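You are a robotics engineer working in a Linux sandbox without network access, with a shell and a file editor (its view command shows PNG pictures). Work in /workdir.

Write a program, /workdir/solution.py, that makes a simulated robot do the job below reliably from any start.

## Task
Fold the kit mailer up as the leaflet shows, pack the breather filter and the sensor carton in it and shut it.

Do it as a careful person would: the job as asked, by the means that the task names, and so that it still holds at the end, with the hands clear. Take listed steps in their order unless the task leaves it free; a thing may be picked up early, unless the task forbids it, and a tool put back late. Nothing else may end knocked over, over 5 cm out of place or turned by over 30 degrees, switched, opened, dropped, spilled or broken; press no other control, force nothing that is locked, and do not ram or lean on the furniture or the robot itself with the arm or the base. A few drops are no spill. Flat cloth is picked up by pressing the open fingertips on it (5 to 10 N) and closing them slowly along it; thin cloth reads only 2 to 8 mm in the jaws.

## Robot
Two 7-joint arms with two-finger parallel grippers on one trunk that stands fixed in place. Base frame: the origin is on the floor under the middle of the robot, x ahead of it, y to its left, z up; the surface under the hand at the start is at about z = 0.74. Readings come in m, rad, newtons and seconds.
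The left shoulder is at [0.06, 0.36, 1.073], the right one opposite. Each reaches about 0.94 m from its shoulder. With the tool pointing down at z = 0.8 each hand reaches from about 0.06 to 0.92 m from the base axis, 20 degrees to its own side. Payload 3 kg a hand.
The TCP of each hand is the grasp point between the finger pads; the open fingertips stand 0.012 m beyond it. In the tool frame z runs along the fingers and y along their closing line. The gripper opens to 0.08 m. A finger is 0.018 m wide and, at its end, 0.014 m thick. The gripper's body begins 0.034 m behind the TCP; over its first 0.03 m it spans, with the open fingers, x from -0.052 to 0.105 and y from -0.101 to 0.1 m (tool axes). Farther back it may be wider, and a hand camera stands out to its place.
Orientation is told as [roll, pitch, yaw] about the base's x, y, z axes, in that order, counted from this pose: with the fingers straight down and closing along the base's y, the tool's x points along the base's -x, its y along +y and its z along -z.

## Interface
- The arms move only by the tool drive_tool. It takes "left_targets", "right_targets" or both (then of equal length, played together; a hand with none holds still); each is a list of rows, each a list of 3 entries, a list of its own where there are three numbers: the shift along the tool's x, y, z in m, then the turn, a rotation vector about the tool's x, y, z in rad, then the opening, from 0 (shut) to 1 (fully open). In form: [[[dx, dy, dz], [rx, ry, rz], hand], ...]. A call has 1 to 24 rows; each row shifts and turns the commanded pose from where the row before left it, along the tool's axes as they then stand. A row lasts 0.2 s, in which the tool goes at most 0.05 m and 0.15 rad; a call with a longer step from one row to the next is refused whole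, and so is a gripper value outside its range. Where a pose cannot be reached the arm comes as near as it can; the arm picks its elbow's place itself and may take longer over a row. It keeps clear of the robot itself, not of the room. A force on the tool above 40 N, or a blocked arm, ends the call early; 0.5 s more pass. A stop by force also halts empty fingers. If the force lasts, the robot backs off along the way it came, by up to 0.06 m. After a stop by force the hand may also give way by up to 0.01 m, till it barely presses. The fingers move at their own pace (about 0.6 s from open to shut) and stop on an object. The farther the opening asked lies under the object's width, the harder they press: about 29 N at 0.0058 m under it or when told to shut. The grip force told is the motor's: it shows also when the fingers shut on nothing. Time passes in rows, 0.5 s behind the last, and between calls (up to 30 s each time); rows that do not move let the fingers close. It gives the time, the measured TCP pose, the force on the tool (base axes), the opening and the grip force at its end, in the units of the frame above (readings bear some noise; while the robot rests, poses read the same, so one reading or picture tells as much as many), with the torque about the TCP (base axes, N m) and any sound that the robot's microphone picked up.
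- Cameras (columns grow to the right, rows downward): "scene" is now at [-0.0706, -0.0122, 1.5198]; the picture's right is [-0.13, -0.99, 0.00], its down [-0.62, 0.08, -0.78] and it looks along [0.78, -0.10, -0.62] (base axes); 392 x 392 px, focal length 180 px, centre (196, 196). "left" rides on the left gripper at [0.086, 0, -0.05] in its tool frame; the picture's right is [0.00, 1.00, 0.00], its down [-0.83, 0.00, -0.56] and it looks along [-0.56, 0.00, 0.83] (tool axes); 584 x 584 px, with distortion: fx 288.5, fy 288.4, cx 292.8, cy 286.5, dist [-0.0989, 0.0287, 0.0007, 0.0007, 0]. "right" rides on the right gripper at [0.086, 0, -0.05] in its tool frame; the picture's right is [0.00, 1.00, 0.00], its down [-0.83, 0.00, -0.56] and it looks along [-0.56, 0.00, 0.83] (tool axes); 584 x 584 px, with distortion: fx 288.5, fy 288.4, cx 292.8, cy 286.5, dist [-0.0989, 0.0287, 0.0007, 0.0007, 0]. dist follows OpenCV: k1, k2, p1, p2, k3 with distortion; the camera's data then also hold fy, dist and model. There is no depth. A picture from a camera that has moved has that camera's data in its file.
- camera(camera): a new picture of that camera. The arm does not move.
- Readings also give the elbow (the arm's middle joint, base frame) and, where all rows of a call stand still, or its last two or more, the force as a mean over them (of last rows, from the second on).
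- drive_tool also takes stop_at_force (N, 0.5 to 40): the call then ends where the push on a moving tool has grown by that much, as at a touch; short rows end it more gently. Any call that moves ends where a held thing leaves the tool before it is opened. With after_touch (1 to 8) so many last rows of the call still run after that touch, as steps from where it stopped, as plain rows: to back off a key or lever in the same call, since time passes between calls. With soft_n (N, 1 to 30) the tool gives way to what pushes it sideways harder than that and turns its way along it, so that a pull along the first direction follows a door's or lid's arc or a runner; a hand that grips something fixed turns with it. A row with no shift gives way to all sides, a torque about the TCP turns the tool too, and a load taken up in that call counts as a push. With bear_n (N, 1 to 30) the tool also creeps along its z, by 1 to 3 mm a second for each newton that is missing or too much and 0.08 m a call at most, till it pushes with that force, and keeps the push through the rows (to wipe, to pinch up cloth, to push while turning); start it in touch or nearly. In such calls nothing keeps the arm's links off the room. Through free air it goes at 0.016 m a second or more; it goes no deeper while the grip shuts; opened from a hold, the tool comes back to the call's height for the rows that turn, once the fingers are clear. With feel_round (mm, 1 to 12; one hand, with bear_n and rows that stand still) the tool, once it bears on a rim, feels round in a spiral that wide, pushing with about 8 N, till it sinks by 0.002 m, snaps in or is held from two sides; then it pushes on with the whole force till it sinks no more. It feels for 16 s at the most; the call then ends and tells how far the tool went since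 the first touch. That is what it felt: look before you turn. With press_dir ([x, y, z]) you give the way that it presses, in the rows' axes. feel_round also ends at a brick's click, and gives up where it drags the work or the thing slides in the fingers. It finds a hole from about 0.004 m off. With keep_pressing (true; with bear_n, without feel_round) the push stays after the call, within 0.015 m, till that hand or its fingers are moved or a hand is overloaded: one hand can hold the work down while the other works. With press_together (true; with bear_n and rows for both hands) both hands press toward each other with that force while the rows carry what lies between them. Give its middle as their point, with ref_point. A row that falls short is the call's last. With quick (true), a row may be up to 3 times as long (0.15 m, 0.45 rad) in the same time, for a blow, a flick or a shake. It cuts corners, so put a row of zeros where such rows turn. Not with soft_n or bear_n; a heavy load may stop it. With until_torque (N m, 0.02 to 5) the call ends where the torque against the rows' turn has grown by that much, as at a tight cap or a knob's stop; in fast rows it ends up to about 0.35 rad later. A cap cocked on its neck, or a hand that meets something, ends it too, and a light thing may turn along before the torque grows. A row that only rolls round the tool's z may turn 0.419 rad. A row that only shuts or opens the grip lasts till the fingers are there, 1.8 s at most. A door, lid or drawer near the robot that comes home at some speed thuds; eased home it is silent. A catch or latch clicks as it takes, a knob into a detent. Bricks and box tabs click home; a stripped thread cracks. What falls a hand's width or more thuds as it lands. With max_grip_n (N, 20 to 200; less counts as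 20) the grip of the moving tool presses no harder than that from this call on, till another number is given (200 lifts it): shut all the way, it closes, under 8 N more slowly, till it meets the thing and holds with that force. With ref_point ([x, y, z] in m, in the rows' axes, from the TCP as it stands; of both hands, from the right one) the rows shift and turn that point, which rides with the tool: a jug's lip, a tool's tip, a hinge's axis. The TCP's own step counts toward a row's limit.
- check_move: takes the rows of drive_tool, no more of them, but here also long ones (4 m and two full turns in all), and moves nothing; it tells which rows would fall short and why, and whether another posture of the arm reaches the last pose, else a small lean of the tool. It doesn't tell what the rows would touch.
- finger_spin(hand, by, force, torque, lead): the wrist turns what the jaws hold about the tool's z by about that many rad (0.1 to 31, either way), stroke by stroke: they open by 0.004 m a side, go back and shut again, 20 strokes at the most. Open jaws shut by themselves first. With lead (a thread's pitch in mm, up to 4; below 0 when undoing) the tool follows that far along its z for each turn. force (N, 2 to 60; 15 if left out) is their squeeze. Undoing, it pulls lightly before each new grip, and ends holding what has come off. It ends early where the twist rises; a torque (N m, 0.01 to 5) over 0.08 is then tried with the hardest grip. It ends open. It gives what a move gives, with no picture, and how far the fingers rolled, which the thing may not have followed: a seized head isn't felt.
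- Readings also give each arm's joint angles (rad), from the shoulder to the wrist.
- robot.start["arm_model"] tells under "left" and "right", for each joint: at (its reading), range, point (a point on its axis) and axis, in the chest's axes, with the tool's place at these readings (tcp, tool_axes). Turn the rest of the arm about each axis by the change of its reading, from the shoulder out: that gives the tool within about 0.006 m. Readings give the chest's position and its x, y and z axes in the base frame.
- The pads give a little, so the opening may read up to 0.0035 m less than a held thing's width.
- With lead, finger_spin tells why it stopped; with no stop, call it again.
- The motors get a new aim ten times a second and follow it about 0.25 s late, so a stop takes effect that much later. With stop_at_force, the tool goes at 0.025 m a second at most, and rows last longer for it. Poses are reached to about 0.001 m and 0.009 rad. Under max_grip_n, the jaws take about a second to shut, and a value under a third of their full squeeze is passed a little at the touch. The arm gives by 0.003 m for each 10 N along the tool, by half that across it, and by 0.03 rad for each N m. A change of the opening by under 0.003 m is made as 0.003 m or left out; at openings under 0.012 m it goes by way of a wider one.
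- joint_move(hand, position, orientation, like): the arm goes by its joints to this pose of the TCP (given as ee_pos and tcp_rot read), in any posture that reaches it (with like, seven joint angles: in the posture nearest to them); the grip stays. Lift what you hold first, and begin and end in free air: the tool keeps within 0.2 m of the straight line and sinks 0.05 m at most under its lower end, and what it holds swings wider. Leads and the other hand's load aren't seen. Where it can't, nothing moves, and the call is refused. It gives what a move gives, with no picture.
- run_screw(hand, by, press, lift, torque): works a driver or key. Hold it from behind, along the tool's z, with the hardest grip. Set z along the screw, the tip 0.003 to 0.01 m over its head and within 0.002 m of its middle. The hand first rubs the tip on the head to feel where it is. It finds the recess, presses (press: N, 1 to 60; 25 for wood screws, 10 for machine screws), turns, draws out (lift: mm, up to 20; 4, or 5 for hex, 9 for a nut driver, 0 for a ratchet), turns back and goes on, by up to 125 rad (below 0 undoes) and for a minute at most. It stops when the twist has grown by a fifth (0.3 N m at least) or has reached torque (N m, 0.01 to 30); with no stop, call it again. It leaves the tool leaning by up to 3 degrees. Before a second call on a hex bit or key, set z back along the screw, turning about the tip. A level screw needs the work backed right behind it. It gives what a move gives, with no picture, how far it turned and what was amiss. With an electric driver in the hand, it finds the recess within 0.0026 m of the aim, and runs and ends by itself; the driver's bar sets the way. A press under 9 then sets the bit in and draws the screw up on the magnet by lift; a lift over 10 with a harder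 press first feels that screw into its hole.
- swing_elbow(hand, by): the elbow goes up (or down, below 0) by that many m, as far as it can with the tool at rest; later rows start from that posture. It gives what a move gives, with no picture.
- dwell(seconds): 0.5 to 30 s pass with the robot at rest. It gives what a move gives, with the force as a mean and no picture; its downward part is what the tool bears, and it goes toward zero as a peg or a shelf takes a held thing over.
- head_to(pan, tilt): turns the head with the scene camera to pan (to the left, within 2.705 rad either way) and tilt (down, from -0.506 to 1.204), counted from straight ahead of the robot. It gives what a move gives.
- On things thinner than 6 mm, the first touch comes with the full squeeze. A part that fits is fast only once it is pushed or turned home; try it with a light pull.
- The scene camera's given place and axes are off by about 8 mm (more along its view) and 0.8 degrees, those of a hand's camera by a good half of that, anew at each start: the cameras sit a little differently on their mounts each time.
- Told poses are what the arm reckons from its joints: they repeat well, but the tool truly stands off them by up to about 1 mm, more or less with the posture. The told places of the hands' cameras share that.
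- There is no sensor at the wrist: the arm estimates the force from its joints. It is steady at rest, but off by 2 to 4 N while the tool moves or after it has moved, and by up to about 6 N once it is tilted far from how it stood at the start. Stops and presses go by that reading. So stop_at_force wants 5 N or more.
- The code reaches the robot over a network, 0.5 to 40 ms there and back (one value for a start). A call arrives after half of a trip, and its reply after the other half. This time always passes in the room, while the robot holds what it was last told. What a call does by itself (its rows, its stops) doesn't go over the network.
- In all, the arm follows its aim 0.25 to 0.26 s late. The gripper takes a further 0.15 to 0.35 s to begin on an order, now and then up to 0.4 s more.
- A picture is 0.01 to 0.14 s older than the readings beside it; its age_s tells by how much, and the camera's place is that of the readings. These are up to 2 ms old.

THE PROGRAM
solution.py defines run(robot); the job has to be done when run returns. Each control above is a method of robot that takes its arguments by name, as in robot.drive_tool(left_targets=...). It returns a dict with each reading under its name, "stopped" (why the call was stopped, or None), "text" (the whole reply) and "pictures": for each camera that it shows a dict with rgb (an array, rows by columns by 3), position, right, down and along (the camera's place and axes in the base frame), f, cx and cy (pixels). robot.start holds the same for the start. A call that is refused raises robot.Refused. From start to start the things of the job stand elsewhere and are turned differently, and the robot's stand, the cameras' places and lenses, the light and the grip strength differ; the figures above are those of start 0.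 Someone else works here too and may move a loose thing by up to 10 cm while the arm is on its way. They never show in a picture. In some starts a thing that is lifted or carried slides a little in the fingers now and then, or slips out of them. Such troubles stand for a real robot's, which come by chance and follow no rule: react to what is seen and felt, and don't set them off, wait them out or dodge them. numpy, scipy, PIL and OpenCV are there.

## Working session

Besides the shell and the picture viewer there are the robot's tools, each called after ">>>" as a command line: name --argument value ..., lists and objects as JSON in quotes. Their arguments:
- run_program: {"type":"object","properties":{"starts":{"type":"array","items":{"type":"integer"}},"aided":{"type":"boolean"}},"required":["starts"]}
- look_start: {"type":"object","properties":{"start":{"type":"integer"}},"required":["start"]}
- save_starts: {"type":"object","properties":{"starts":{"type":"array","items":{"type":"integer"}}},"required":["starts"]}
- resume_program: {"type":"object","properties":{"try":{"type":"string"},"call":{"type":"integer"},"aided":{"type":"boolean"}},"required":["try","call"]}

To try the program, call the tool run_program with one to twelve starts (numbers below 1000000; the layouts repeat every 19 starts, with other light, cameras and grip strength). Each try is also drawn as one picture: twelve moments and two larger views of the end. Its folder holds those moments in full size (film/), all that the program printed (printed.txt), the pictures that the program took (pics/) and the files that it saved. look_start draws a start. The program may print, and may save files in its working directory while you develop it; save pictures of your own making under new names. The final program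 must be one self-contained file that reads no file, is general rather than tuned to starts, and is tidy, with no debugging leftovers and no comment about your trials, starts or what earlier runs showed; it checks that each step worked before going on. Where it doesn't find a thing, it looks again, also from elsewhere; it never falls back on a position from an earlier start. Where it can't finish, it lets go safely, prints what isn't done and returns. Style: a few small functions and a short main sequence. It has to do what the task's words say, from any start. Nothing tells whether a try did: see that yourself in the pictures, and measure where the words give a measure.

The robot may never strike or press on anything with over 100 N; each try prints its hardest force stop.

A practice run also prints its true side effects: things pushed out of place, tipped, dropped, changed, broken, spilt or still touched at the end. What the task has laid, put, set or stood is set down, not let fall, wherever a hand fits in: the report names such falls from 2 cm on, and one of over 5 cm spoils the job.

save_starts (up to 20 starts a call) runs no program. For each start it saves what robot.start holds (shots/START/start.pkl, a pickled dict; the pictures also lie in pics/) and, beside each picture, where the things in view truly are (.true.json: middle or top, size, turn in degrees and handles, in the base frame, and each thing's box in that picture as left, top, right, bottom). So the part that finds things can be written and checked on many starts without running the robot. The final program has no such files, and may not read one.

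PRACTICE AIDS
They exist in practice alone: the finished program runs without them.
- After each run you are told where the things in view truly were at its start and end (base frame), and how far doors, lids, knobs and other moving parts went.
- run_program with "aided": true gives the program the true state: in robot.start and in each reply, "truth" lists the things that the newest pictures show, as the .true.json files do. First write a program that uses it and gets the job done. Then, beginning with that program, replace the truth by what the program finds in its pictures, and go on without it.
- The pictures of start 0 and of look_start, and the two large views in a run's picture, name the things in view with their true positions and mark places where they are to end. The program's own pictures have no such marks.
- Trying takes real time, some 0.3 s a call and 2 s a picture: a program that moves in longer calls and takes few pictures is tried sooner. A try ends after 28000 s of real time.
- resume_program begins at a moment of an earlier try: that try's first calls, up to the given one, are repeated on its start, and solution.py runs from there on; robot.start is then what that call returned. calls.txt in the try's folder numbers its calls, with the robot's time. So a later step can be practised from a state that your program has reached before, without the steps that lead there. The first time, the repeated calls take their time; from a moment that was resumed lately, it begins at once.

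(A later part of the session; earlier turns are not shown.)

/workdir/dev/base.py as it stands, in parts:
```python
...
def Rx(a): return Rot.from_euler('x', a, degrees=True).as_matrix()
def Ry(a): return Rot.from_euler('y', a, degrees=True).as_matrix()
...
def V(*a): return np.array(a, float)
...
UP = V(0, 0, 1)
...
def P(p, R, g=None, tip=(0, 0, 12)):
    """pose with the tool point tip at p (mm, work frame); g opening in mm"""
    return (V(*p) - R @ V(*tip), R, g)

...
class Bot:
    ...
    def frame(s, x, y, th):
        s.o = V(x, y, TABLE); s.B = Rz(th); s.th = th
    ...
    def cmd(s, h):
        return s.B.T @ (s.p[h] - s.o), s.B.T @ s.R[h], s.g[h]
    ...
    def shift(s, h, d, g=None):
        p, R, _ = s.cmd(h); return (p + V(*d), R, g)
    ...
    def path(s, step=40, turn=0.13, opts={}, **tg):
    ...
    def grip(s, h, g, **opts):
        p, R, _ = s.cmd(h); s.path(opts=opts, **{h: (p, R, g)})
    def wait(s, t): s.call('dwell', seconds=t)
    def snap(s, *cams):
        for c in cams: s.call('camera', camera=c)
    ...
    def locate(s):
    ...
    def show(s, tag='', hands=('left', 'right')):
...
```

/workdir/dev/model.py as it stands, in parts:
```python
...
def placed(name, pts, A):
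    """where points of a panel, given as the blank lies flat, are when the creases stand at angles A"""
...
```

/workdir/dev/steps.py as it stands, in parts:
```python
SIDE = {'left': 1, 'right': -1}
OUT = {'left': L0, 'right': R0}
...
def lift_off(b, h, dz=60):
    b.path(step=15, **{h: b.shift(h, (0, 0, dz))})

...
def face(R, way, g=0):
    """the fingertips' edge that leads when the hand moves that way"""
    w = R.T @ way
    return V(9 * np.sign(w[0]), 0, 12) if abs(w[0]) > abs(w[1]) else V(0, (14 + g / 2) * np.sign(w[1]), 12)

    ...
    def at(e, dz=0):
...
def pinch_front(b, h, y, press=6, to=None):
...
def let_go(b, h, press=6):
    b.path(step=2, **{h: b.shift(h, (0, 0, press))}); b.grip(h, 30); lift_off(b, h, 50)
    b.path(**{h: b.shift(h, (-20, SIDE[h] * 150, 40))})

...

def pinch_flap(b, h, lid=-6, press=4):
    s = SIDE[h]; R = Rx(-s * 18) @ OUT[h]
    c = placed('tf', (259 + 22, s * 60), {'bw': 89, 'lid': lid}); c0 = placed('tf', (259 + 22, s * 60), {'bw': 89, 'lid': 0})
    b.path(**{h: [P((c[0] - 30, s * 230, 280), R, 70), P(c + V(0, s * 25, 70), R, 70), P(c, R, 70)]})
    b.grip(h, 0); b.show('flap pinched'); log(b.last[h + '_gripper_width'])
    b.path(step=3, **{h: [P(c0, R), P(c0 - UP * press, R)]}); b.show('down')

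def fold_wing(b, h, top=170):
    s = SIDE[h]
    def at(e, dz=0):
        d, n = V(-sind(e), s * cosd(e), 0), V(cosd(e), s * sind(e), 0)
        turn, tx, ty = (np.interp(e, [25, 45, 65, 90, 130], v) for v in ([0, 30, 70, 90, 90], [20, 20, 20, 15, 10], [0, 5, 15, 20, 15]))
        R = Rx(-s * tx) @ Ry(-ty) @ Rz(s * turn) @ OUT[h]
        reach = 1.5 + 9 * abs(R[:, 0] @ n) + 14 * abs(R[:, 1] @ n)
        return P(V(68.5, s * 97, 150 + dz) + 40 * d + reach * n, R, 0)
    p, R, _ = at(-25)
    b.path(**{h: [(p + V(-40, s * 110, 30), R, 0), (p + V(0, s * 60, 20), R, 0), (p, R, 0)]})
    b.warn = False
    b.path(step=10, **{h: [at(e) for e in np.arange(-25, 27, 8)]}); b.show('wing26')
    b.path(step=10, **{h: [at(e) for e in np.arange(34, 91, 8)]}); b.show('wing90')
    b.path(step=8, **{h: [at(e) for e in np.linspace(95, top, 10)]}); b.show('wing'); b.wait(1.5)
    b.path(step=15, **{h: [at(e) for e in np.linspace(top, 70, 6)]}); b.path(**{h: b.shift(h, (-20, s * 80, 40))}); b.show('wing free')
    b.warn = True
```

>>> resume_program --try "057_start0" --call 204 --aided true

```text
start 0: the program ran to its end; ended at 449 s after 28 calls; force stops 0; side effects: sk box flap is still touched; picture: runs/058_start0/film.png
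truly, at the start (base frame, m): kit mailer middle [0.53, 0.05, 0.741], turned -93.0 degrees; breather filter middle [0.686, 0.25, 0.76], turned 163.0 degrees; kit mailer inside top [0.534, 0.05, 0.743], turned -93.0 degrees; sensor carton middle [0.662, -0.178, 0.754], turned 0.0 degrees; kit mailer right back ear middle [0.62, -0.089, 0.741], turned to 0.0 degrees (shut 90.0, open 0.0); kit mailer right inner wall middle [0.519, -0.159, 0.741], turned to 0.0 degrees (shut 90.0, open 0.0); kit mailer right wall top middle [0.521, -0.124, 0.741], turned to 0.0 degrees (shut 90.0, open 0.0); kit mailer right lid wing middle [0.72, -0.08, 0.741], turned to 0.0 degrees (shut 90.0, open 0.0); kit mailer right outer wall middle [0.523, -0.09, 0.741], turned to 0.0 degrees (shut 90.0, open 0.0); kit mailer left front ear middle [0.44, 0.19, 0.741], turned to -0.0 degrees (shut 90.0, open 0.0); kit mailer left outer wall middle [0.537, 0.19, 0.741], turned to 0.0 degrees (shut 90.0, open 0.0); kit mailer left wall top middle [0.538, 0.225, 0.741], turned to 0.0 degrees (shut 90.0, open 0.0); kit mailer left inner wall middle [0.54, 0.259, 0.741], turned to 0.0 degrees (shut 90.0, open 0.0); kit mailer back wall middle [0.628, 0.045, 0.741], turned to -0.0 degrees (shut 90.0, open 0.0); kit mailer right front ear middle [0.426, -0.08, 0.741], turned to -0.0 degrees (shut 90.0, open 0.0); kit mailer lid middle [0.724, 0.041, 0.741], turned to -0.0 degrees (shut 90.0, open 0.0)
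truly, at the end (base frame, m): kit mailer middle [0.527, 0.016, 0.742], turned -89.0 degrees; breather filter middle [0.53, 0.063, 0.763], turned 160.0 degrees; kit mailer inside top [0.531, 0.016, 0.743], turned -89.0 degrees; sensor carton middle [0.528, -0.026, 0.757], turned 1.0 degrees; kit mailer tuck flap middle [0.593, 0.017, 0.962], turned to 0.0 degrees (shut 90.0, open 0.0); kit mailer right lid wing middle [0.594, -0.104, 0.871], turned to 0.2 degrees (shut 90.0, open 0.0); kit mailer lid middle [0.593, 0.017, 0.869], turned to -0.5 degrees (shut 90.0, open 0.0); kit mailer left lid wing middle [0.57, 0.121, 0.871], turned to 70.8 degrees (shut 90.0, open 0.0); kit mailer left wall top middle [0.526, 0.121, 0.805], turned to 89.8 degrees (shut 90.0, open 0.0); kit mailer right wall top middle [0.528, -0.089, 0.805], turned to 86.9 degrees (shut 90.0, open 0.0); kit mailer left outer wall middle [0.526, 0.125, 0.773], turned to 89.6 degrees (shut 90.0, open 0.0); kit mailer left inner wall middle [0.526, 0.117, 0.773], turned to 89.5 degrees (shut 90.0, open 0.0); kit mailer right back ear middle [0.564, -0.089, 0.771], turned to 89.6 degrees (shut 90.0, open 0.0); kit mailer back wall middle [0.593, 0.017, 0.773], turned to 90.6 degrees (shut 90.0, open 0.0); kit mailer left front ear middle [0.489, 0.121, 0.772], turned to 89.6 degrees (shut 90.0, open 0.0); kit mailer right inner wall middle [0.528, -0.085, 0.774], turned to 92.5 degrees (shut 90.0, open 0.0)
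truly, parts that move: kit mailer right back ear turns from 90 (shut) to 0 (open) degrees: 0 at the start, 0 to 89.6 on the way, 89.6 at the end; kit mailer right inner wall turns from 90 (shut) to 0 (open) degrees: 0 at the start, 0 to 92.5 on the way, 92.5 at the end; kit mailer right wall top turns from 90 (shut) to 0 (open) degrees: 0 at the start, 0 to 86.9 on the way, 86.9 at the end; kit mailer right lid wing turns from 90 (shut) to 0 (open) degrees: 0 at the start, 0 to 0.2 on the way, 0.2 at the end; kit mailer right outer wall turns from 90 (shut) to 0 (open) degrees: 0 at the start, 0 to 89.6 on the way, 89.6 at the end; kit mailer left front ear turns from 90 (shut) to 0 (open) degrees: -0 at the start, -0 to 89.6 on the way, 89.6 at the end; kit mailer left outer wall turns from 90 (shut) to 0 (open) degrees: 0 at the start, 0 to 89.6 on the way, 89.6 at the end; kit mailer left wall top turns from 90 (shut) to 0 (open) degrees: 0 at the start, 0 to 89.8 on the way, 89.8 at the end
```

```bash
cd /workdir; ./lg
```

```text
runs/058_start0
3/392s grasped bw=89 fw=90 lid=-5 lwt=90 rbe=90 rfe=90 riw=92 row=90 rwt=87 | [-0. -0.  1.] -0 t0 | r [ 135.2 -194.2   16.4] F[-0.  1.  0.] sw50 q-1.2,1.0,0.9
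0.0443 7.6
   near r.body/row 1@0 r.body/rwt 0@0 r.body/riw 0@0
6/400s set liw=90 low=90 | [0. 1. 1.] -0 t0 | r [ -1.6 -42.   20.2] F[-2.  2.  1.] sw47 q-1.2,0.9,1.3 r.w-/tf=10
   near r.body/row 1@0 r.body/rwt 0@0 r.body/riw 0@0
8/403s free fw=90 lid=-5 low=90 lwt=90 rbe=90 rfe=90 riw=92 row=90 rwt=87 | [0. 1. 1.] -0 t0 | r [ -40.9 -300.9  149. ] F[-0.  1.  1.] sw44 q-1.0,0.9,0.9
11/411s grasped  | [0. 1. 1.] -0 t0 | l [164.3 233.1  18.5] F[ 0.  1. -0.] sw53 q-1.2,1.0,0.8
0.0479 17.0
   near l.body/low 2@0 l.body/lwt 1@0 l.body/liw 1@0
14/419s set  | [0. 1. 1.] -0 t0 | l [ 1.2 43.8 21.9] F[ 1. -2. -1.] sw49 q-1.2,0.9,1.3
   near l.body/low 2@0 l.body/lwt 1@0 l.body/liw 1@0
16/423s free fw=90 lid=-5 liw=90 low=90 lwt=90 rbe=90 rfe=90 riw=92 row=90 rwt=87 | [0. 1. 1.] -0 t0 | l [-40.2 300.2 151.1] F[ 0. -2. -1.] sw48 q-1.1,1.0,0.9
19/429s flap pinched tf=5 | [ 4. -0.  2.] 0 t0 | r [ 83.9 -60.1 214.8] F[-0. -1.  2.] sw67 q-1.0,1.1,-0.5
0.0027
20/431s down  | [2. 1. 1.] 0 t0 | r [ 69.2 -59.4 215.4] F[-0. -0.  7.] sw66 q-1.1,1.1,-0.5
22/437s wing26 llw=14 | [ 1. -0.  1.] 2 t0 | l [ 70.1 140.8 152. ] F[ 3. -1.  1.] sw71 q-1.2,1.0,-0.6
23/440s wing90 llw=87 | [ 1. -1.  1.] 0 t0 | l [ 28.7 112.7 150.8] F[ 1.  2. -1.] sw51 q-1.6,0.6,1.5
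24/443s wing llw=153 | [11.  5.  1.] -6 t0 | l [ 48.6  59.9 151.3] F[-4.  3.  0.] sw52 q-1.4,0.8,1.4
27/449s wing free bw=91 liw=90 llw=71 low=90 lwt=90 rbe=90 riw=92 row=90 rwt=87 | [3. 1. 2.] 0 t0 | l [ 16.5 206.4 191. ] F[ 1.  0. -1.] sw57 q-1.3,0.7,0.8
```

```bash
cd /workdir; python3 - <<'E'
s=open('dev/steps.py').read()
s=s.replace("def pinch_flap(b, h, lid=-6, press=4):","def pinch_flap(b, h, lid=-2, press=8):")
s=s.replace("b.show('wing'); b.wait(1.5)\n","b.show('wing')\n    for e in (176, 182):\n        b.path(step=2, **{h: at(e)}); b.show('wing')\n    b.wait(2)\n")
open('dev/steps.py','w').write(s)
E
cat > dev/e18.py <<'E'
def main(b):
    b.frame(524, 16, 0.5)
    pinch_flap(b, 'right')
    fold_wing(b, 'left'); b.wait(3); b.show('later')
    pinch_flap(b, 'left', 0)
    b.path(step=2, right=b.shift('right', (0, 0, 8))); b.grip('right', 50); b.path(right=[b.shift('right', (0, -20, 60)), b.shift('right', (-30, -200, 60))])
    fold_wing(b, 'right'); b.snap('scene')
E
./mk e18
```

```text
(no output)
```

>>> resume_program --try "058_start0" --call 221 --aided true

```text
start 0: the program ran to its end; ended at 485 s after 29 calls; force stops 0; side effects: sk box flap is still touched; picture: runs/059_start0/film.png
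truly, at the start (base frame, m): kit mailer middle [0.53, 0.05, 0.741], turned -93.0 degrees; breather filter middle [0.686, 0.25, 0.76], turned 163.0 degrees; kit mailer inside top [0.534, 0.05, 0.743], turned -93.0 degrees; sensor carton middle [0.662, -0.178, 0.754], turned 0.0 degrees; kit mailer right back ear middle [0.62, -0.089, 0.741], turned to 0.0 degrees (shut 90.0, open 0.0); kit mailer right inner wall middle [0.519, -0.159, 0.741], turned to 0.0 degrees (shut 90.0, open 0.0); kit mailer right wall top middle [0.521, -0.124, 0.741], turned to 0.0 degrees (shut 90.0, open 0.0); kit mailer right lid wing middle [0.72, -0.08, 0.741], turned to 0.0 degrees (shut 90.0, open 0.0); kit mailer right outer wall middle [0.523, -0.09, 0.741], turned to 0.0 degrees (shut 90.0, open 0.0); kit mailer left front ear middle [0.44, 0.19, 0.741], turned to -0.0 degrees (shut 90.0, open 0.0); kit mailer left outer wall middle [0.537, 0.19, 0.741], turned to 0.0 degrees (shut 90.0, open 0.0); kit mailer left wall top middle [0.538, 0.225, 0.741], turned to 0.0 degrees (shut 90.0, open 0.0); kit mailer left inner wall middle [0.54, 0.259, 0.741], turned to 0.0 degrees (shut 90.0, open 0.0); kit mailer back wall middle [0.628, 0.045, 0.741], turned to -0.0 degrees (shut 90.0, open 0.0); kit mailer right front ear middle [0.426, -0.08, 0.741], turned to -0.0 degrees (shut 90.0, open 0.0); kit mailer lid middle [0.724, 0.041, 0.741], turned to -0.0 degrees (shut 90.0, open 0.0)
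truly, at the end (base frame, m): kit mailer middle [0.533, 0.014, 0.742], turned -88.0 degrees; breather filter middle [0.534, 0.06, 0.763], turned 164.0 degrees; kit mailer inside top [0.537, 0.014, 0.743], turned -88.0 degrees; sensor carton middle [0.534, -0.028, 0.757], turned 2.0 degrees; kit mailer tuck flap middle [0.597, 0.016, 0.962], turned to -0.5 degrees (shut 90.0, open 0.0); kit mailer left lid wing middle [0.573, 0.12, 0.871], turned to 71.7 degrees (shut 90.0, open 0.0); kit mailer lid middle [0.598, 0.016, 0.869], turned to 0.1 degrees (shut 90.0, open 0.0); kit mailer right lid wing middle [0.578, -0.089, 0.871], turned to 71.1 degrees (shut 90.0, open 0.0); kit mailer right wall top middle [0.536, -0.091, 0.805], turned to 86.9 degrees (shut 90.0, open 0.0); kit mailer left wall top middle [0.53, 0.119, 0.805], turned to 89.8 degrees (shut 90.0, open 0.0); kit mailer right outer wall middle [0.536, -0.094, 0.773], turned to 89.6 degrees (shut 90.0, open 0.0); kit mailer right inner wall middle [0.536, -0.087, 0.774], turned to 92.5 degrees (shut 90.0, open 0.0); kit mailer left back ear middle [0.566, 0.12, 0.771], turned to 89.6 degrees (shut 90.0, open 0.0); kit mailer back wall middle [0.599, 0.016, 0.773], turned to 90.7 degrees (shut 90.0, open 0.0); kit mailer left inner wall middle [0.53, 0.116, 0.773], turned to 89.5 degrees (shut 90.0, open 0.0); kit mailer left outer wall middle [0.53, 0.123, 0.773], turned to 89.6 degrees (shut 90.0, open 0.0)
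truly, parts that move: kit mailer right back ear turns from 90 (shut) to 0 (open) degrees: 0 at the start, 0 to 0 on the way, 0 at the end; kit mailer right inner wall turns from 90 (shut) to 0 (open) degrees: 0 at the start, 0 to 92.5 on the way, 92.5 at the end; kit mailer right wall top turns from 90 (shut) to 0 (open) degrees: 0 at the start, 0 to 86.9 on the way, 86.9 at the end; kit mailer right lid wing turns from 90 (shut) to 0 (open) degrees: 0 at the start, 0 to 153 on the way, 71.1 at the end; kit mailer right outer wall turns from 90 (shut) to 0 (open) degrees: 0 at the start, 0 to 89.6 on the way, 89.6 at the end; kit mailer left front ear turns from 90 (shut) to 0 (open) degrees: -0 at the start, -0 to -0 on the way, -0 at the end; kit mailer left outer wall turns from 90 (shut) to 0 (open) degrees: 0 at the start, 0 to 89.6 on the way, 89.6 at the end; kit mailer left wall top turns from 90 (shut) to 0 (open) degrees: 0 at the start, 0 to 89.8 on the way, 89.8 at the end
```

```bash
cd /workdir; ./lg
```

```text
runs/059_start0
2/429s flap pinched bw=89 fw=90 lid=-2 liw=90 low=90 lwt=90 row=90 rwt=87 tf=2 | [ 1. -1.  1.] 0 t0 | r [ 74.6 -60.  216.8] F[ 1. -0.  2.] sw67 q-1.0,1.1,-0.5
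0.0027
   near r.body/tf 0@1
3/430s down  | [0. 0. 2.] 0 t0 | r [ 71.6 -59.9 217. ] F[-1. -1. 18.] sw66 q-1.1,1.1,-0.5
5/436s wing26 llw=20 | [0. 0. 2.] 0 t0 | l [ 69.8 140.3 149.9] F[3. 1. 2.] sw71 q-1.2,1.0,-0.6
6/440s wing90 llw=88 | [-0. -1.  2.] 0 t0 | l [ 28.6 112.7 148.9] F[ 1.  2. -1.] sw51 q-1.6,0.6,1.5
7/443s wing llw=152 | [10.  4.  2.] -6 t0 | l [ 47.8  59.4 149.1] F[-5.  5.  0.] sw52 q-1.4,0.8,1.4
8/444s wing llw=154 | [13.  5.  2.] -6 t0 | l [ 53.2  58.  149.1] F[-7.  5.  0.] sw52 q-1.4,0.8,1.4
9/445s wing  | [17.  7.  2.] -8 t0 | l [ 57.7  56.4 149. ] F[-8.  4. -1.] sw52 q-1.4,0.8,1.4
12/451s wing free bw=90 fw=90 liw=90 llw=72 low=90 lwt=90 row=90 rwt=87 | [ 5. -0.  2.] -0 t0 | l [ 16.6 205.4 189. ] F[ 1.  0. -1.] sw56 q-1.3,0.7,0.8
13/455s later  | [ 5. -0.  2.] -0 t0 | l [ 16.3 205.8 189.2] F[ 0.  0. -1.] sw56 q-1.3,0.7,0.8
15/460s flap pinched  | [ 4. -0.  2.] 0 t0 | l [ 70.2  59.7 215. ] F[ 0.  0. -1.] sw69 q-1.1,1.1,-0.5
0.0027
   near l.body/tf 0@1
16/462s down  | [ 4. -0.  2.] 0 t0 | l [ 70.4  59.7 215. ] F[-2.  2. 16.] sw69 q-1.1,1.1,-0.5
21/470s wing26 rlw=20 | [ 3. -0.  2.] -0 t0 | r [  69.5 -140.6  151.6] F[4. 0. 2.] sw70 q-1.2,1.0,-0.6
22/474s wing90 rlw=88 | [ 3. -0.  2.] -0 t0 | r [  28.1 -113.4  151.3] F[ 1. -3. -1.] sw49 q-1.5,0.6,1.5
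23/476s wing rlw=152 | [12. -4.  2.] 4 t0 | r [ 47.3 -59.9 151.3] F[-6. -5.  0.] sw50 q-1.4,0.8,1.4
24/477s wing  | [16. -6.  2.] 6 t0 | r [ 52.5 -57.7 151.2] F[-7. -5. -1.] sw51 q-1.4,0.8,1.4
25/478s wing  | [19. -7.  2.] 8 t0 | r [ 57.3 -56.8 151. ] F[-8. -4. -1.] sw51 q-1.4,0.8,1.4
28/485s wing free bw=91 fw=90 liw=90 llw=72 low=90 lwt=90 rlw=71 row=90 rwt=87 | [ 9. -2.  2.] 2 t0 | r [  17.1 -206.3  190.9] F[-0. -1.  0.] sw55 q-1.3,0.6,0.9
```

```bash
cd /workdir; cat >> dev/steps.py <<'E'

def crease_flap(b, h, top=105, back=-40):
    s = SIDE[h]; R = Rx(-s * 18) @ OUT[h]
    at = lambda l, a, g=0: P(placed('tf', (281, s * 60), {'bw': 90, 'lid': l, 'tf': a}), Ry(-l - a) @ R, g)
    b.warn = False
    for F in (np.linspace(0, .5, 6), np.linspace(.6, 1, 5)):
        b.path(step=15, turn=0.08, **{h: [at(back * min(1, 1.5 * f), top * f) for f in F]}); b.show('flap')
    b.wait(1)
    b.path(step=15, turn=0.1, **{h: [at(back * (1 - f), top + f * (50 - top)) for f in np.linspace(.2, 1, 5)]}); b.show('flap back')
    b.grip(h, 30); p, R, g = b.cmd(h)
    b.path(**{h: [(p - R[:, 2] * 50, R, g), P((-40, s * 230, 260), Rx(-s * 35) @ OUT[h], 0)]}); b.show('free')
    b.warn = True

def wings_in(b, end=52):
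    def at(h, l, e, off=0, dz=0):
        s = SIDE[h]; R = Rx(-s * 35) @ OUT[h]
        p = placed(h[0] + 'lw', (222, s * 135, 0), {'bw': 90, 'lid': l, h[0] + 'lw': e})
        return P(p + V(0, s * off, dz), R, 0, face(R, V(0, -s, 0)))
    both = lambda L: {h: [at(h, *a) for a in L] for h in SIDE}
    b.path(**both([(0, 70, 90, 50), (0, 70, 35)])); b.warn = False
    b.path(step=5, **both([(0, 70, 5), (0, 100)])); b.show('wings held')
    for L in ((4, 8, 12, 16), (20, 25, 30, 35), np.linspace(40, end, 4)):
        b.path(step=7, **both([(l, 100, 0, -2) for l in L])); b.show('lid')
    b.path(**both([(end, 90, 25), (end, 90, 80, 60)])); b.show('free')
    b.warn = True
E
cat > dev/e18.py <<'E'
def main(b):
    b.frame(533, 14, 1.5); b.p['left'][2] -= 8
    pinch_front(b, 'right', -60)
    b.path(step=2, left=b.shift('left', (0, 0, 8)))
    crease_flap(b, 'left')
    let_go(b, 'right'); b.snap('scene'); b.locate()
    wings_in(b); b.snap('scene', 'left')
E
./mk e18
```

```text
(no output)
```

>>> resume_program --try "059_start0" --call 249 --aided true

```text
start 0: the program ran to its end; ended at 524 s after 24 calls; force stops 0; side effects: none; picture: runs/060_start0/film.png
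truly, at the start (base frame, m): kit mailer middle [0.53, 0.05, 0.741], turned -93.0 degrees; breather filter middle [0.686, 0.25, 0.76], turned 163.0 degrees; kit mailer inside top [0.534, 0.05, 0.743], turned -93.0 degrees; sensor carton middle [0.662, -0.178, 0.754], turned 0.0 degrees; kit mailer right back ear middle [0.62, -0.089, 0.741], turned to 0.0 degrees (shut 90.0, open 0.0); kit mailer right inner wall middle [0.519, -0.159, 0.741], turned to 0.0 degrees (shut 90.0, open 0.0); kit mailer right wall top middle [0.521, -0.124, 0.741], turned to 0.0 degrees (shut 90.0, open 0.0); kit mailer right lid wing middle [0.72, -0.08, 0.741], turned to 0.0 degrees (shut 90.0, open 0.0); kit mailer right outer wall middle [0.523, -0.09, 0.741], turned to 0.0 degrees (shut 90.0, open 0.0); kit mailer left front ear middle [0.44, 0.19, 0.741], turned to -0.0 degrees (shut 90.0, open 0.0); kit mailer left outer wall middle [0.537, 0.19, 0.741], turned to 0.0 degrees (shut 90.0, open 0.0); kit mailer left wall top middle [0.538, 0.225, 0.741], turned to 0.0 degrees (shut 90.0, open 0.0); kit mailer left inner wall middle [0.54, 0.259, 0.741], turned to 0.0 degrees (shut 90.0, open 0.0); kit mailer back wall middle [0.628, 0.045, 0.741], turned to -0.0 degrees (shut 90.0, open 0.0); kit mailer right front ear middle [0.426, -0.08, 0.741], turned to -0.0 degrees (shut 90.0, open 0.0); kit mailer lid middle [0.724, 0.041, 0.741], turned to -0.0 degrees (shut 90.0, open 0.0)
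truly, at the end (base frame, m): kit mailer middle [0.533, 0.012, 0.741], turned -88.0 degrees; breather filter middle [0.532, 0.058, 0.763], turned 166.0 degrees; kit mailer inside top [0.537, 0.012, 0.743], turned -88.0 degrees; sensor carton middle [0.535, -0.031, 0.757], turned 2.0 degrees; kit mailer right lid wing middle [0.589, -0.084, 0.874], turned to 88.7 degrees (shut 90.0, open 0.0); kit mailer left wall top middle [0.53, 0.117, 0.805], turned to 89.8 degrees (shut 90.0, open 0.0); kit mailer left lid wing middle [0.583, 0.11, 0.874], turned to 89.3 degrees (shut 90.0, open 0.0); kit mailer right wall top middle [0.536, -0.094, 0.805], turned to 86.9 degrees (shut 90.0, open 0.0); kit mailer left front ear middle [0.493, 0.116, 0.772], turned to 89.6 degrees (shut 90.0, open 0.0); kit mailer left outer wall middle [0.53, 0.12, 0.773], turned to 89.6 degrees (shut 90.0, open 0.0); kit mailer right outer wall middle [0.536, -0.097, 0.773], turned to 89.6 degrees (shut 90.0, open 0.0); kit mailer right front ear middle [0.5, -0.095, 0.772], turned to 89.6 degrees (shut 90.0, open 0.0); kit mailer left inner wall middle [0.53, 0.113, 0.774], turned to 89.6 degrees (shut 90.0, open 0.0); kit mailer right inner wall middle [0.536, -0.09, 0.774], turned to 92.5 degrees (shut 90.0, open 0.0); kit mailer left back ear middle [0.566, 0.118, 0.772], turned to 89.6 degrees (shut 90.0, open 0.0); kit mailer right back ear middle [0.573, -0.092, 0.772], turned to 89.6 degrees (shut 90.0, open 0.0)
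truly, parts that move: kit mailer right back ear turns from 90 (shut) to 0 (open) degrees: 0 at the start, 0 to 89.6 on the way, 89.6 at the end; kit mailer right inner wall turns from 90 (shut) to 0 (open) degrees: 0 at the start, 0 to 92.5 on the way, 92.5 at the end; kit mailer right wall top turns from 90 (shut) to 0 (open) degrees: 0 at the start, 0 to 86.9 on the way, 86.9 at the end; kit mailer right lid wing turns from 90 (shut) to 0 (open) degrees: 0 at the start, 0 to 153 on the way, 88.7 at the end; kit mailer right outer wall turns from 90 (shut) to 0 (open) degrees: 0 at the start, 0 to 89.6 on the way, 89.6 at the end; kit mailer left front ear turns from 90 (shut) to 0 (open) degrees: -0 at the start, -0 to 89.6 on the way, 89.6 at the end; kit mailer left outer wall turns from 90 (shut) to 0 (open) degrees: 0 at the start, 0 to 89.6 on the way, 89.6 at the end; kit mailer left wall top turns from 90 (shut) to 0 (open) degrees: 0 at the start, 0 to 89.8 on the way, 89.8 at the end
```

```bash
cd /workdir; ./lg
```

```text
runs/060_start0
   near r.body/rlw -13@1
   near r.body/rlw -11@0
   near r.body/rlw -9@0
3/491s pinched bw=90 fw=89 liw=90 llw=72 low=90 lwt=90 riw=92 rlw=140 row=90 rwt=87 | [-0. -1.  2.] 0 t0 | r [-66.9 -59.2  43.1] F[-0.  5.  2.] sw64 q-1.5,0.8,-0.2
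0.0029
   near r.body/rlw -3@0
4/493s down  | [-0. -1.  1.] 0 t0 | r [-66.8 -59.1  42.8] F[-2.  1. 16.] sw63 q-1.5,0.8,-0.2
6/496s flap bw=86 lid=-22 rlw=89 tf=47 | [ 1. -1.  1.] 0 t0 | l [121.5  58.9 199.8] F[-2. -2.  4.] sw63 q-1.5,0.8,-0.4
7/499s flap bw=87 lid=-34 tf=102 | [ 1. -1.  1.] 0 t0 | l [129.4  58.7 176.7] F[-0.  0.  7.] sw61 q-2.8,0.8,0.4
9/503s flap back lid=-7 rlw=80 tf=61 | [-6.  3.  4.] 4 t2 | l [ 56.5  66.8 210.4] F[11. 10.  5.] sw56 q-2.3,0.8,0.3
   ! left hand out of reach, approached as far as the arm can: row 1 (row 1: the arm can't take that pose from this posture; short by 0.0 m and 0.052 rad)
11/508s free bw=89 fw=90 lid=-8 liw=90 llw=72 low=90 lwt=90 riw=92 rlw=76 row=90 rwt=87 tf=54 | [-0. -1.  2.] 0 t0 | l [-48.9 227.  259.4] F[0. 0. 0.] sw77 q-0.9,0.9,-0.7
   near r.body/rlw -4@0
   near r.body/rlw -4@0
   near r.body/rlw -5@0
   near r.body/rlw -6@0
located [533.4  11.2] 1.8
18/517s wings held lid=-10 llw=98 rlw=99 | [-0.  1.  1.] 0 t0 | l [ 28.2  98.9 152.9] F[-0.  0. -1.] sw71 q-1.2,0.7,-0.5 | r [ 29.3 -99.3 151.2] F[ 1. -2.  0.] sw75 q-1.1,0.8,-0.6
19/519s lid lid=-8 llw=89 rlw=89 | [-0.  1.  1.] 0 t0 | l [  3.8  98.4 136.4] F[-1.  1. -1.] sw69 q-1.2,0.6,-0.5 | r [  4.9 -99.2 135.2] F[-1. -1.  2.] sw74 q-1.2,0.7,-0.6
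20/521s lid  | [-0.  1.  1.] 0 t0 | l [-17.   96.5 111.5] F[ 0. -0. -1.] sw68 q-1.3,0.5,-0.4 | r [-17.8 -99.7 110.5] F[-1.  1.  1.] sw74 q-1.3,0.7,-0.6
21/522s lid  | [-0.  1.  1.] 0 t0 | l [-29.5  96.2  84.1] F[-1.  1.  0.] sw66 q-1.4,0.5,-0.4 | r [-29.7 -99.8  84.4] F[-0.  2.  2.] sw72 q-1.3,0.6,-0.5
22/524s free bw=90 fw=90 lid=-8 liw=90 llw=89 low=90 lwt=90 riw=92 rlw=89 row=90 rwt=87 tf=54 | [-0.  1.  1.] 0 t0 | l [-34.1 182.9 145.5] F[ 1. -1. -0.] sw70 q-1.2,0.6,-0.6 | r [ -30.1 -185.8  146.2] F[ 1. -0.  1.] sw75
```

```bash
cd /workdir; cat >> dev/steps.py <<'E'

def hold_wall(b, h, depth=7):
    s = SIDE[h]; R = Rx(-s * 25) @ OUT[h]; tip = V(-4, 0, 12)
    at = lambda z, out=0: P((0, s * (110.2 + out), z), R, 80, tip)
    b.path(**{h: [at(150, 110), at(85, 10), at(71)]})
    b.path(step=1.2, **{h: at(66 - depth)}); b.show('hold', [h])

def close_lid(b, h, y):
    s = SIDE[h]; k = np.sign(OUT[h][0, 1])
    A = lambda l, a: {'bw': 90, 'lid': l, 'tf': a}
    rear = lambda p, g, t=0: P(p, Ry(t) @ OUT[h], g, (0, k * g / 2, 12))
    front = lambda p, g, t=0: P(p, Ry(t) @ OUT[h], g, (0, -k * g / 2, 12))
    on_lid = lambda l, q: placed('lid', (259 - q, y, 0), A(l, 0))
    b.path(**{h: [P((0, s * 200, 300), OUT[h], 80), rear(on_lid(-14, 8) + UP * 80, 80), rear(on_lid(-14, 8), 80)]})
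    b.warn = False
    for L in (range(-10, 21, 5), range(25, 56, 5)):
        b.path(step=10, **{h: [rear(on_lid(l, 8), 80) for l in L]}); b.show('lid')
    b.path(step=15, **{h: [rear(on_lid(l, 8), 80) for l in (45, 35, 25, 20)] + [rear(on_lid(20, -40), 66)]}); b.show('free')
    def both(l, a, g=66, gap=3):
        F = placed('tf', (297, y, 0), A(l, a))
        Q = min((placed('lid', (259 - q, y, -gap), A(l, 0)) for q in np.arange(10, 110)), key=lambda Q: abs(np.linalg.norm(Q - F) - g))
        return front(F, g, np.degrees(np.arctan2(F[2] - Q[2], Q[0] - F[0])))
    p, R, g = both(28, 54)
    b.path(**{h: [(p - R[:, 2] * 45, R, g), (p - R[:, 2] * 8, R, g)]})
    for L in ([(28, 54), (36, 57), (44, 62)], [(46, 70), (48, 78), (50, 86)], [(52, 95), (54, 104), (57, 112)], [(61, 113), (65, 112)], [(68, 110), (71, 107)]):
        b.path(step=5, turn=0.06, **{h: [both(*la) for la in L]}); b.show(f'{L[-1]}')
    b.snap(h)
    p, R, g = b.cmd(h); Q = p + R @ V(0, k * g / 2, 12); t = np.degrees(np.arctan2(-R[0, 2], -R[2, 2]))
    b.path(step=4, **{h: [rear((-2, y, 66 + 68 * np.tan(np.radians(f))), 80, t) for f in (19, 14, 8, 3, 0)]}); b.show('shut')
    b.path(step=1, **{h: rear((-2, y, 62), 80, t)}); b.show('pressed')
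    lift_off(b, h, 100); b.show('free')
    b.warn = True
E
cat > dev/e18.py <<'E'
def main(b):
    b.frame(533.4, 11.8, 1.8)
    hold_wall(b, 'right')
    close_lid(b, 'left', -15)
    b.path(step=5, right=b.shift('right', (0, -5, 20))); b.path(right=b.shift('right', (0, -150, 80)), left=b.shift('left', (0, 200, 50))); b.wait(3); b.snap('scene'); b.show('free')
E
./mk e18
```

```text
(no output)
```

>>> resume_program --try "060_start0" --call 271 --aided true

```text
start 0: the program ran to its end; ended at 565 s after 20 calls; force stops 0; side effects: none; picture: runs/061_start0/film.png
truly, at the start (base frame, m): kit mailer middle [0.53, 0.05, 0.741], turned -93.0 degrees; breather filter middle [0.686, 0.25, 0.76], turned 163.0 degrees; kit mailer inside top [0.534, 0.05, 0.743], turned -93.0 degrees; sensor carton middle [0.662, -0.178, 0.754], turned 0.0 degrees; kit mailer right back ear middle [0.62, -0.089, 0.741], turned to 0.0 degrees (shut 90.0, open 0.0); kit mailer right inner wall middle [0.519, -0.159, 0.741], turned to 0.0 degrees (shut 90.0, open 0.0); kit mailer right wall top middle [0.521, -0.124, 0.741], turned to 0.0 degrees (shut 90.0, open 0.0); kit mailer right lid wing middle [0.72, -0.08, 0.741], turned to 0.0 degrees (shut 90.0, open 0.0); kit mailer right outer wall middle [0.523, -0.09, 0.741], turned to 0.0 degrees (shut 90.0, open 0.0); kit mailer left front ear middle [0.44, 0.19, 0.741], turned to -0.0 degrees (shut 90.0, open 0.0); kit mailer left outer wall middle [0.537, 0.19, 0.741], turned to 0.0 degrees (shut 90.0, open 0.0); kit mailer left wall top middle [0.538, 0.225, 0.741], turned to 0.0 degrees (shut 90.0, open 0.0); kit mailer left inner wall middle [0.54, 0.259, 0.741], turned to 0.0 degrees (shut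 90.0, open 0.0); kit mailer back wall middle [0.628, 0.045, 0.741], turned to -0.0 degrees (shut 90.0, open 0.0); kit mailer right front ear middle [0.426, -0.08, 0.741], turned to -0.0 degrees (shut 90.0, open 0.0); kit mailer lid middle [0.724, 0.041, 0.741], turned to -0.0 degrees (shut 90.0, open 0.0)
truly, at the end (base frame, m): kit mailer middle [0.533, 0.06, 0.741], turned -60.0 degrees; breather filter middle [0.502, 0.101, 0.763], turned -163.0 degrees; sensor carton middle [0.552, 0.023, 0.757], turned 31.0 degrees; kit mailer left lid wing middle [0.482, 0.143, 0.827], turned to 89.1 degrees (shut 90.0, open 0.0); kit mailer left wall top middle [0.48, 0.15, 0.805], turned to 89.6 degrees (shut 90.0, open 0.0); kit mailer lid middle [0.545, 0.067, 0.844], turned to 50.9 degrees (shut 90.0, open 0.0); kit mailer left outer wall middle [0.478, 0.153, 0.773], turned to 89.6 degrees (shut 90.0, open 0.0); kit mailer left inner wall middle [0.482, 0.147, 0.774], turned to 89.7 degrees (shut 90.0, open 0.0); kit mailer tuck flap middle [0.477, 0.027, 0.877], turned to 53.0 degrees (shut 90.0, open 0.0); kit mailer back wall middle [0.59, 0.093, 0.773], turned to 91.2 degrees (shut 90.0, open 0.0); kit mailer right lid wing middle [0.606, -0.037, 0.848], turned to -9.2 degrees (shut 90.0, open 0.0); kit mailer front wall middle [0.476, 0.026, 0.773], turned to 91.1 degrees (shut 90.0, open 0.0); kit mailer right wall top middle [0.586, -0.031, 0.805], turned to 86.9 degrees (shut 90.0, open 0.0); kit mailer right outer wall middle [0.587, -0.034, 0.773], turned to 89.6 degrees (shut 90.0, open 0.0)
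truly, parts that move: kit mailer right back ear turns from 90 (shut) to 0 (open) degrees: 0 at the start, 0 to 0 on the way, 0 at the end; kit mailer right inner wall turns from 90 (shut) to 0 (open) degrees: 0 at the start, 0 to 92.5 on the way, 92.4 at the end; kit mailer right wall top turns from 90 (shut) to 0 (open) degrees: 0 at the start, 0 to 86.9 on the way, 86.9 at the end; kit mailer right lid wing turns from 90 (shut) to 0 (open) degrees: 0 at the start, -41.3 to 140.6 on the way, -9.2 at the end; kit mailer right outer wall turns from 90 (shut) to 0 (open) degrees: 0 at the start, 0 to 90.3 on the way, 89.6 at the end; kit mailer left front ear turns from 90 (shut) to 0 (open) degrees: -0 at the start, -0 to -0 on the way, -0 at the end; kit mailer left outer wall turns from 90 (shut) to 0 (open) degrees: 0 at the start, 0 to 89.6 on the way, 89.6 at the end; kit mailer left wall top turns from 90 (shut) to 0 (open) degrees: 0 at the start, 0 to 89.8 on the way, 89.6 at the end
```

```bash
cd /workdir; ./lg
```

```text
runs/061_start0
2/528s hold bw=90 fw=90 lid=-8 liw=90 llw=89 low=90 lwt=90 rfe=90 riw=92 rlw=89 row=90 rwt=87 | [-0.  0.  1.] 0 t0 | r [   0.6 -113.2   63.3] F[-4. -0. 13.] sw68 q-1.3,0.7,-0.5
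   near l.body/tf -5@2
4/535s lid bw=91 lid=8 rlw=42 tf=54 | [-35.  13.   6.] 17 t2 | l [-14.2 -14.6 177.9] F[ 1. -0.  1.] sw47 q-0.9,1.1,-0.3
5/538s lid lid=41 rlw=-41 tf=50 | [-45.  14.   1.] 21 t0 | l [-71.3 -17.6 138.5] F[ 4. -6.  8.] sw45 q-1.0,1.0,-0.1
6/542s free bw=91 fw=90 lid=13 liw=90 llw=89 lwt=90 rfe=90 riw=92 rlw=-8 row=90 rwt=87 tf=42 | [-46.  14.   1.] 22 t0 | l [-24.1 -15.4 224.1] F[-0. -1. -1.] sw47 q-0.9,1.2,-0.3
8/546s (44, 62) lid=46 rlw=-18 tf=67 | [-31.  27.   1.] 24 t0 | l [-29.1 -15.1 142.6] F[-0. -2.  2.] sw51 q-0.8,1.2,-0.4
9/548s (50, 86) lid=59 rlw=-15 | [-14.  37.   1.] 27 t0 | l [-28.1 -14.7 120.8] F[-1. -0.  1.] sw47 q-1.0,1.0,-0.2
10/550s (57, 112) lid=68 rlw=-22 | [ 2. 45.  1.] 30 t0 | l [-19.1 -14.7 100.1] F[-1. -1.  1.] sw44 q-1.1,0.9,-0.1
11/551s (65, 112) lid=74 rlw=-25 | [ 3. 46.  1.] 30 t0 | l [-23.6 -15.3  88.4] F[-1. -0.  2.] sw41 q-1.3,0.9,0.0
12/552s (71, 107) lid=76 rlw=-27 | [ 5. 48.  1.] 30 t0 | l [-28.9 -14.6  79.7] F[-1.  0.  1.] sw37 q-1.5,0.8,0.2
14/555s shut lid=86 rlw=-33 tf=48 | [ 1. 48.  1.] 28 t0 | l [-40.3 -15.2  56.1] F[-3.  3. 13.] sw37 q-1.6,0.8,0.3
15/556s pressed  | [ 1. 48.  1.] 28 t0 | l [-40.4 -15.7  54.8] F[-4.  3. 17.] sw37 q-1.6,0.8,0.3
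16/558s free bw=91 fw=91 lid=51 liw=90 llw=89 lwt=90 rfe=90 riw=92 rlw=-9 row=90 rwt=87 tf=53 | [ 1. 48.  1.] 28 t0 | l [-41.  -14.6 147.9] F[ 0. -1.  0.] sw35 q-1.3,0.8,0.1
   near r.body/rlw -22@0
   near r.body/rlw -5@0
20/565s free bw=91 fw=91 lid=51 liw=90 llw=89 low=90 lwt=90 rfe=90 rlw=-9 row=90 rwt=87 tf=53 | [ 1. 48.  1.] 28 t0 | r [   0.1 -268.8  157.1] F[0. 0. 1.] sw71 q-1.1,1.0,-0.8 | l [-40.8 184.8 198.1] F[ 1. -1. -0.] sw35 q
```

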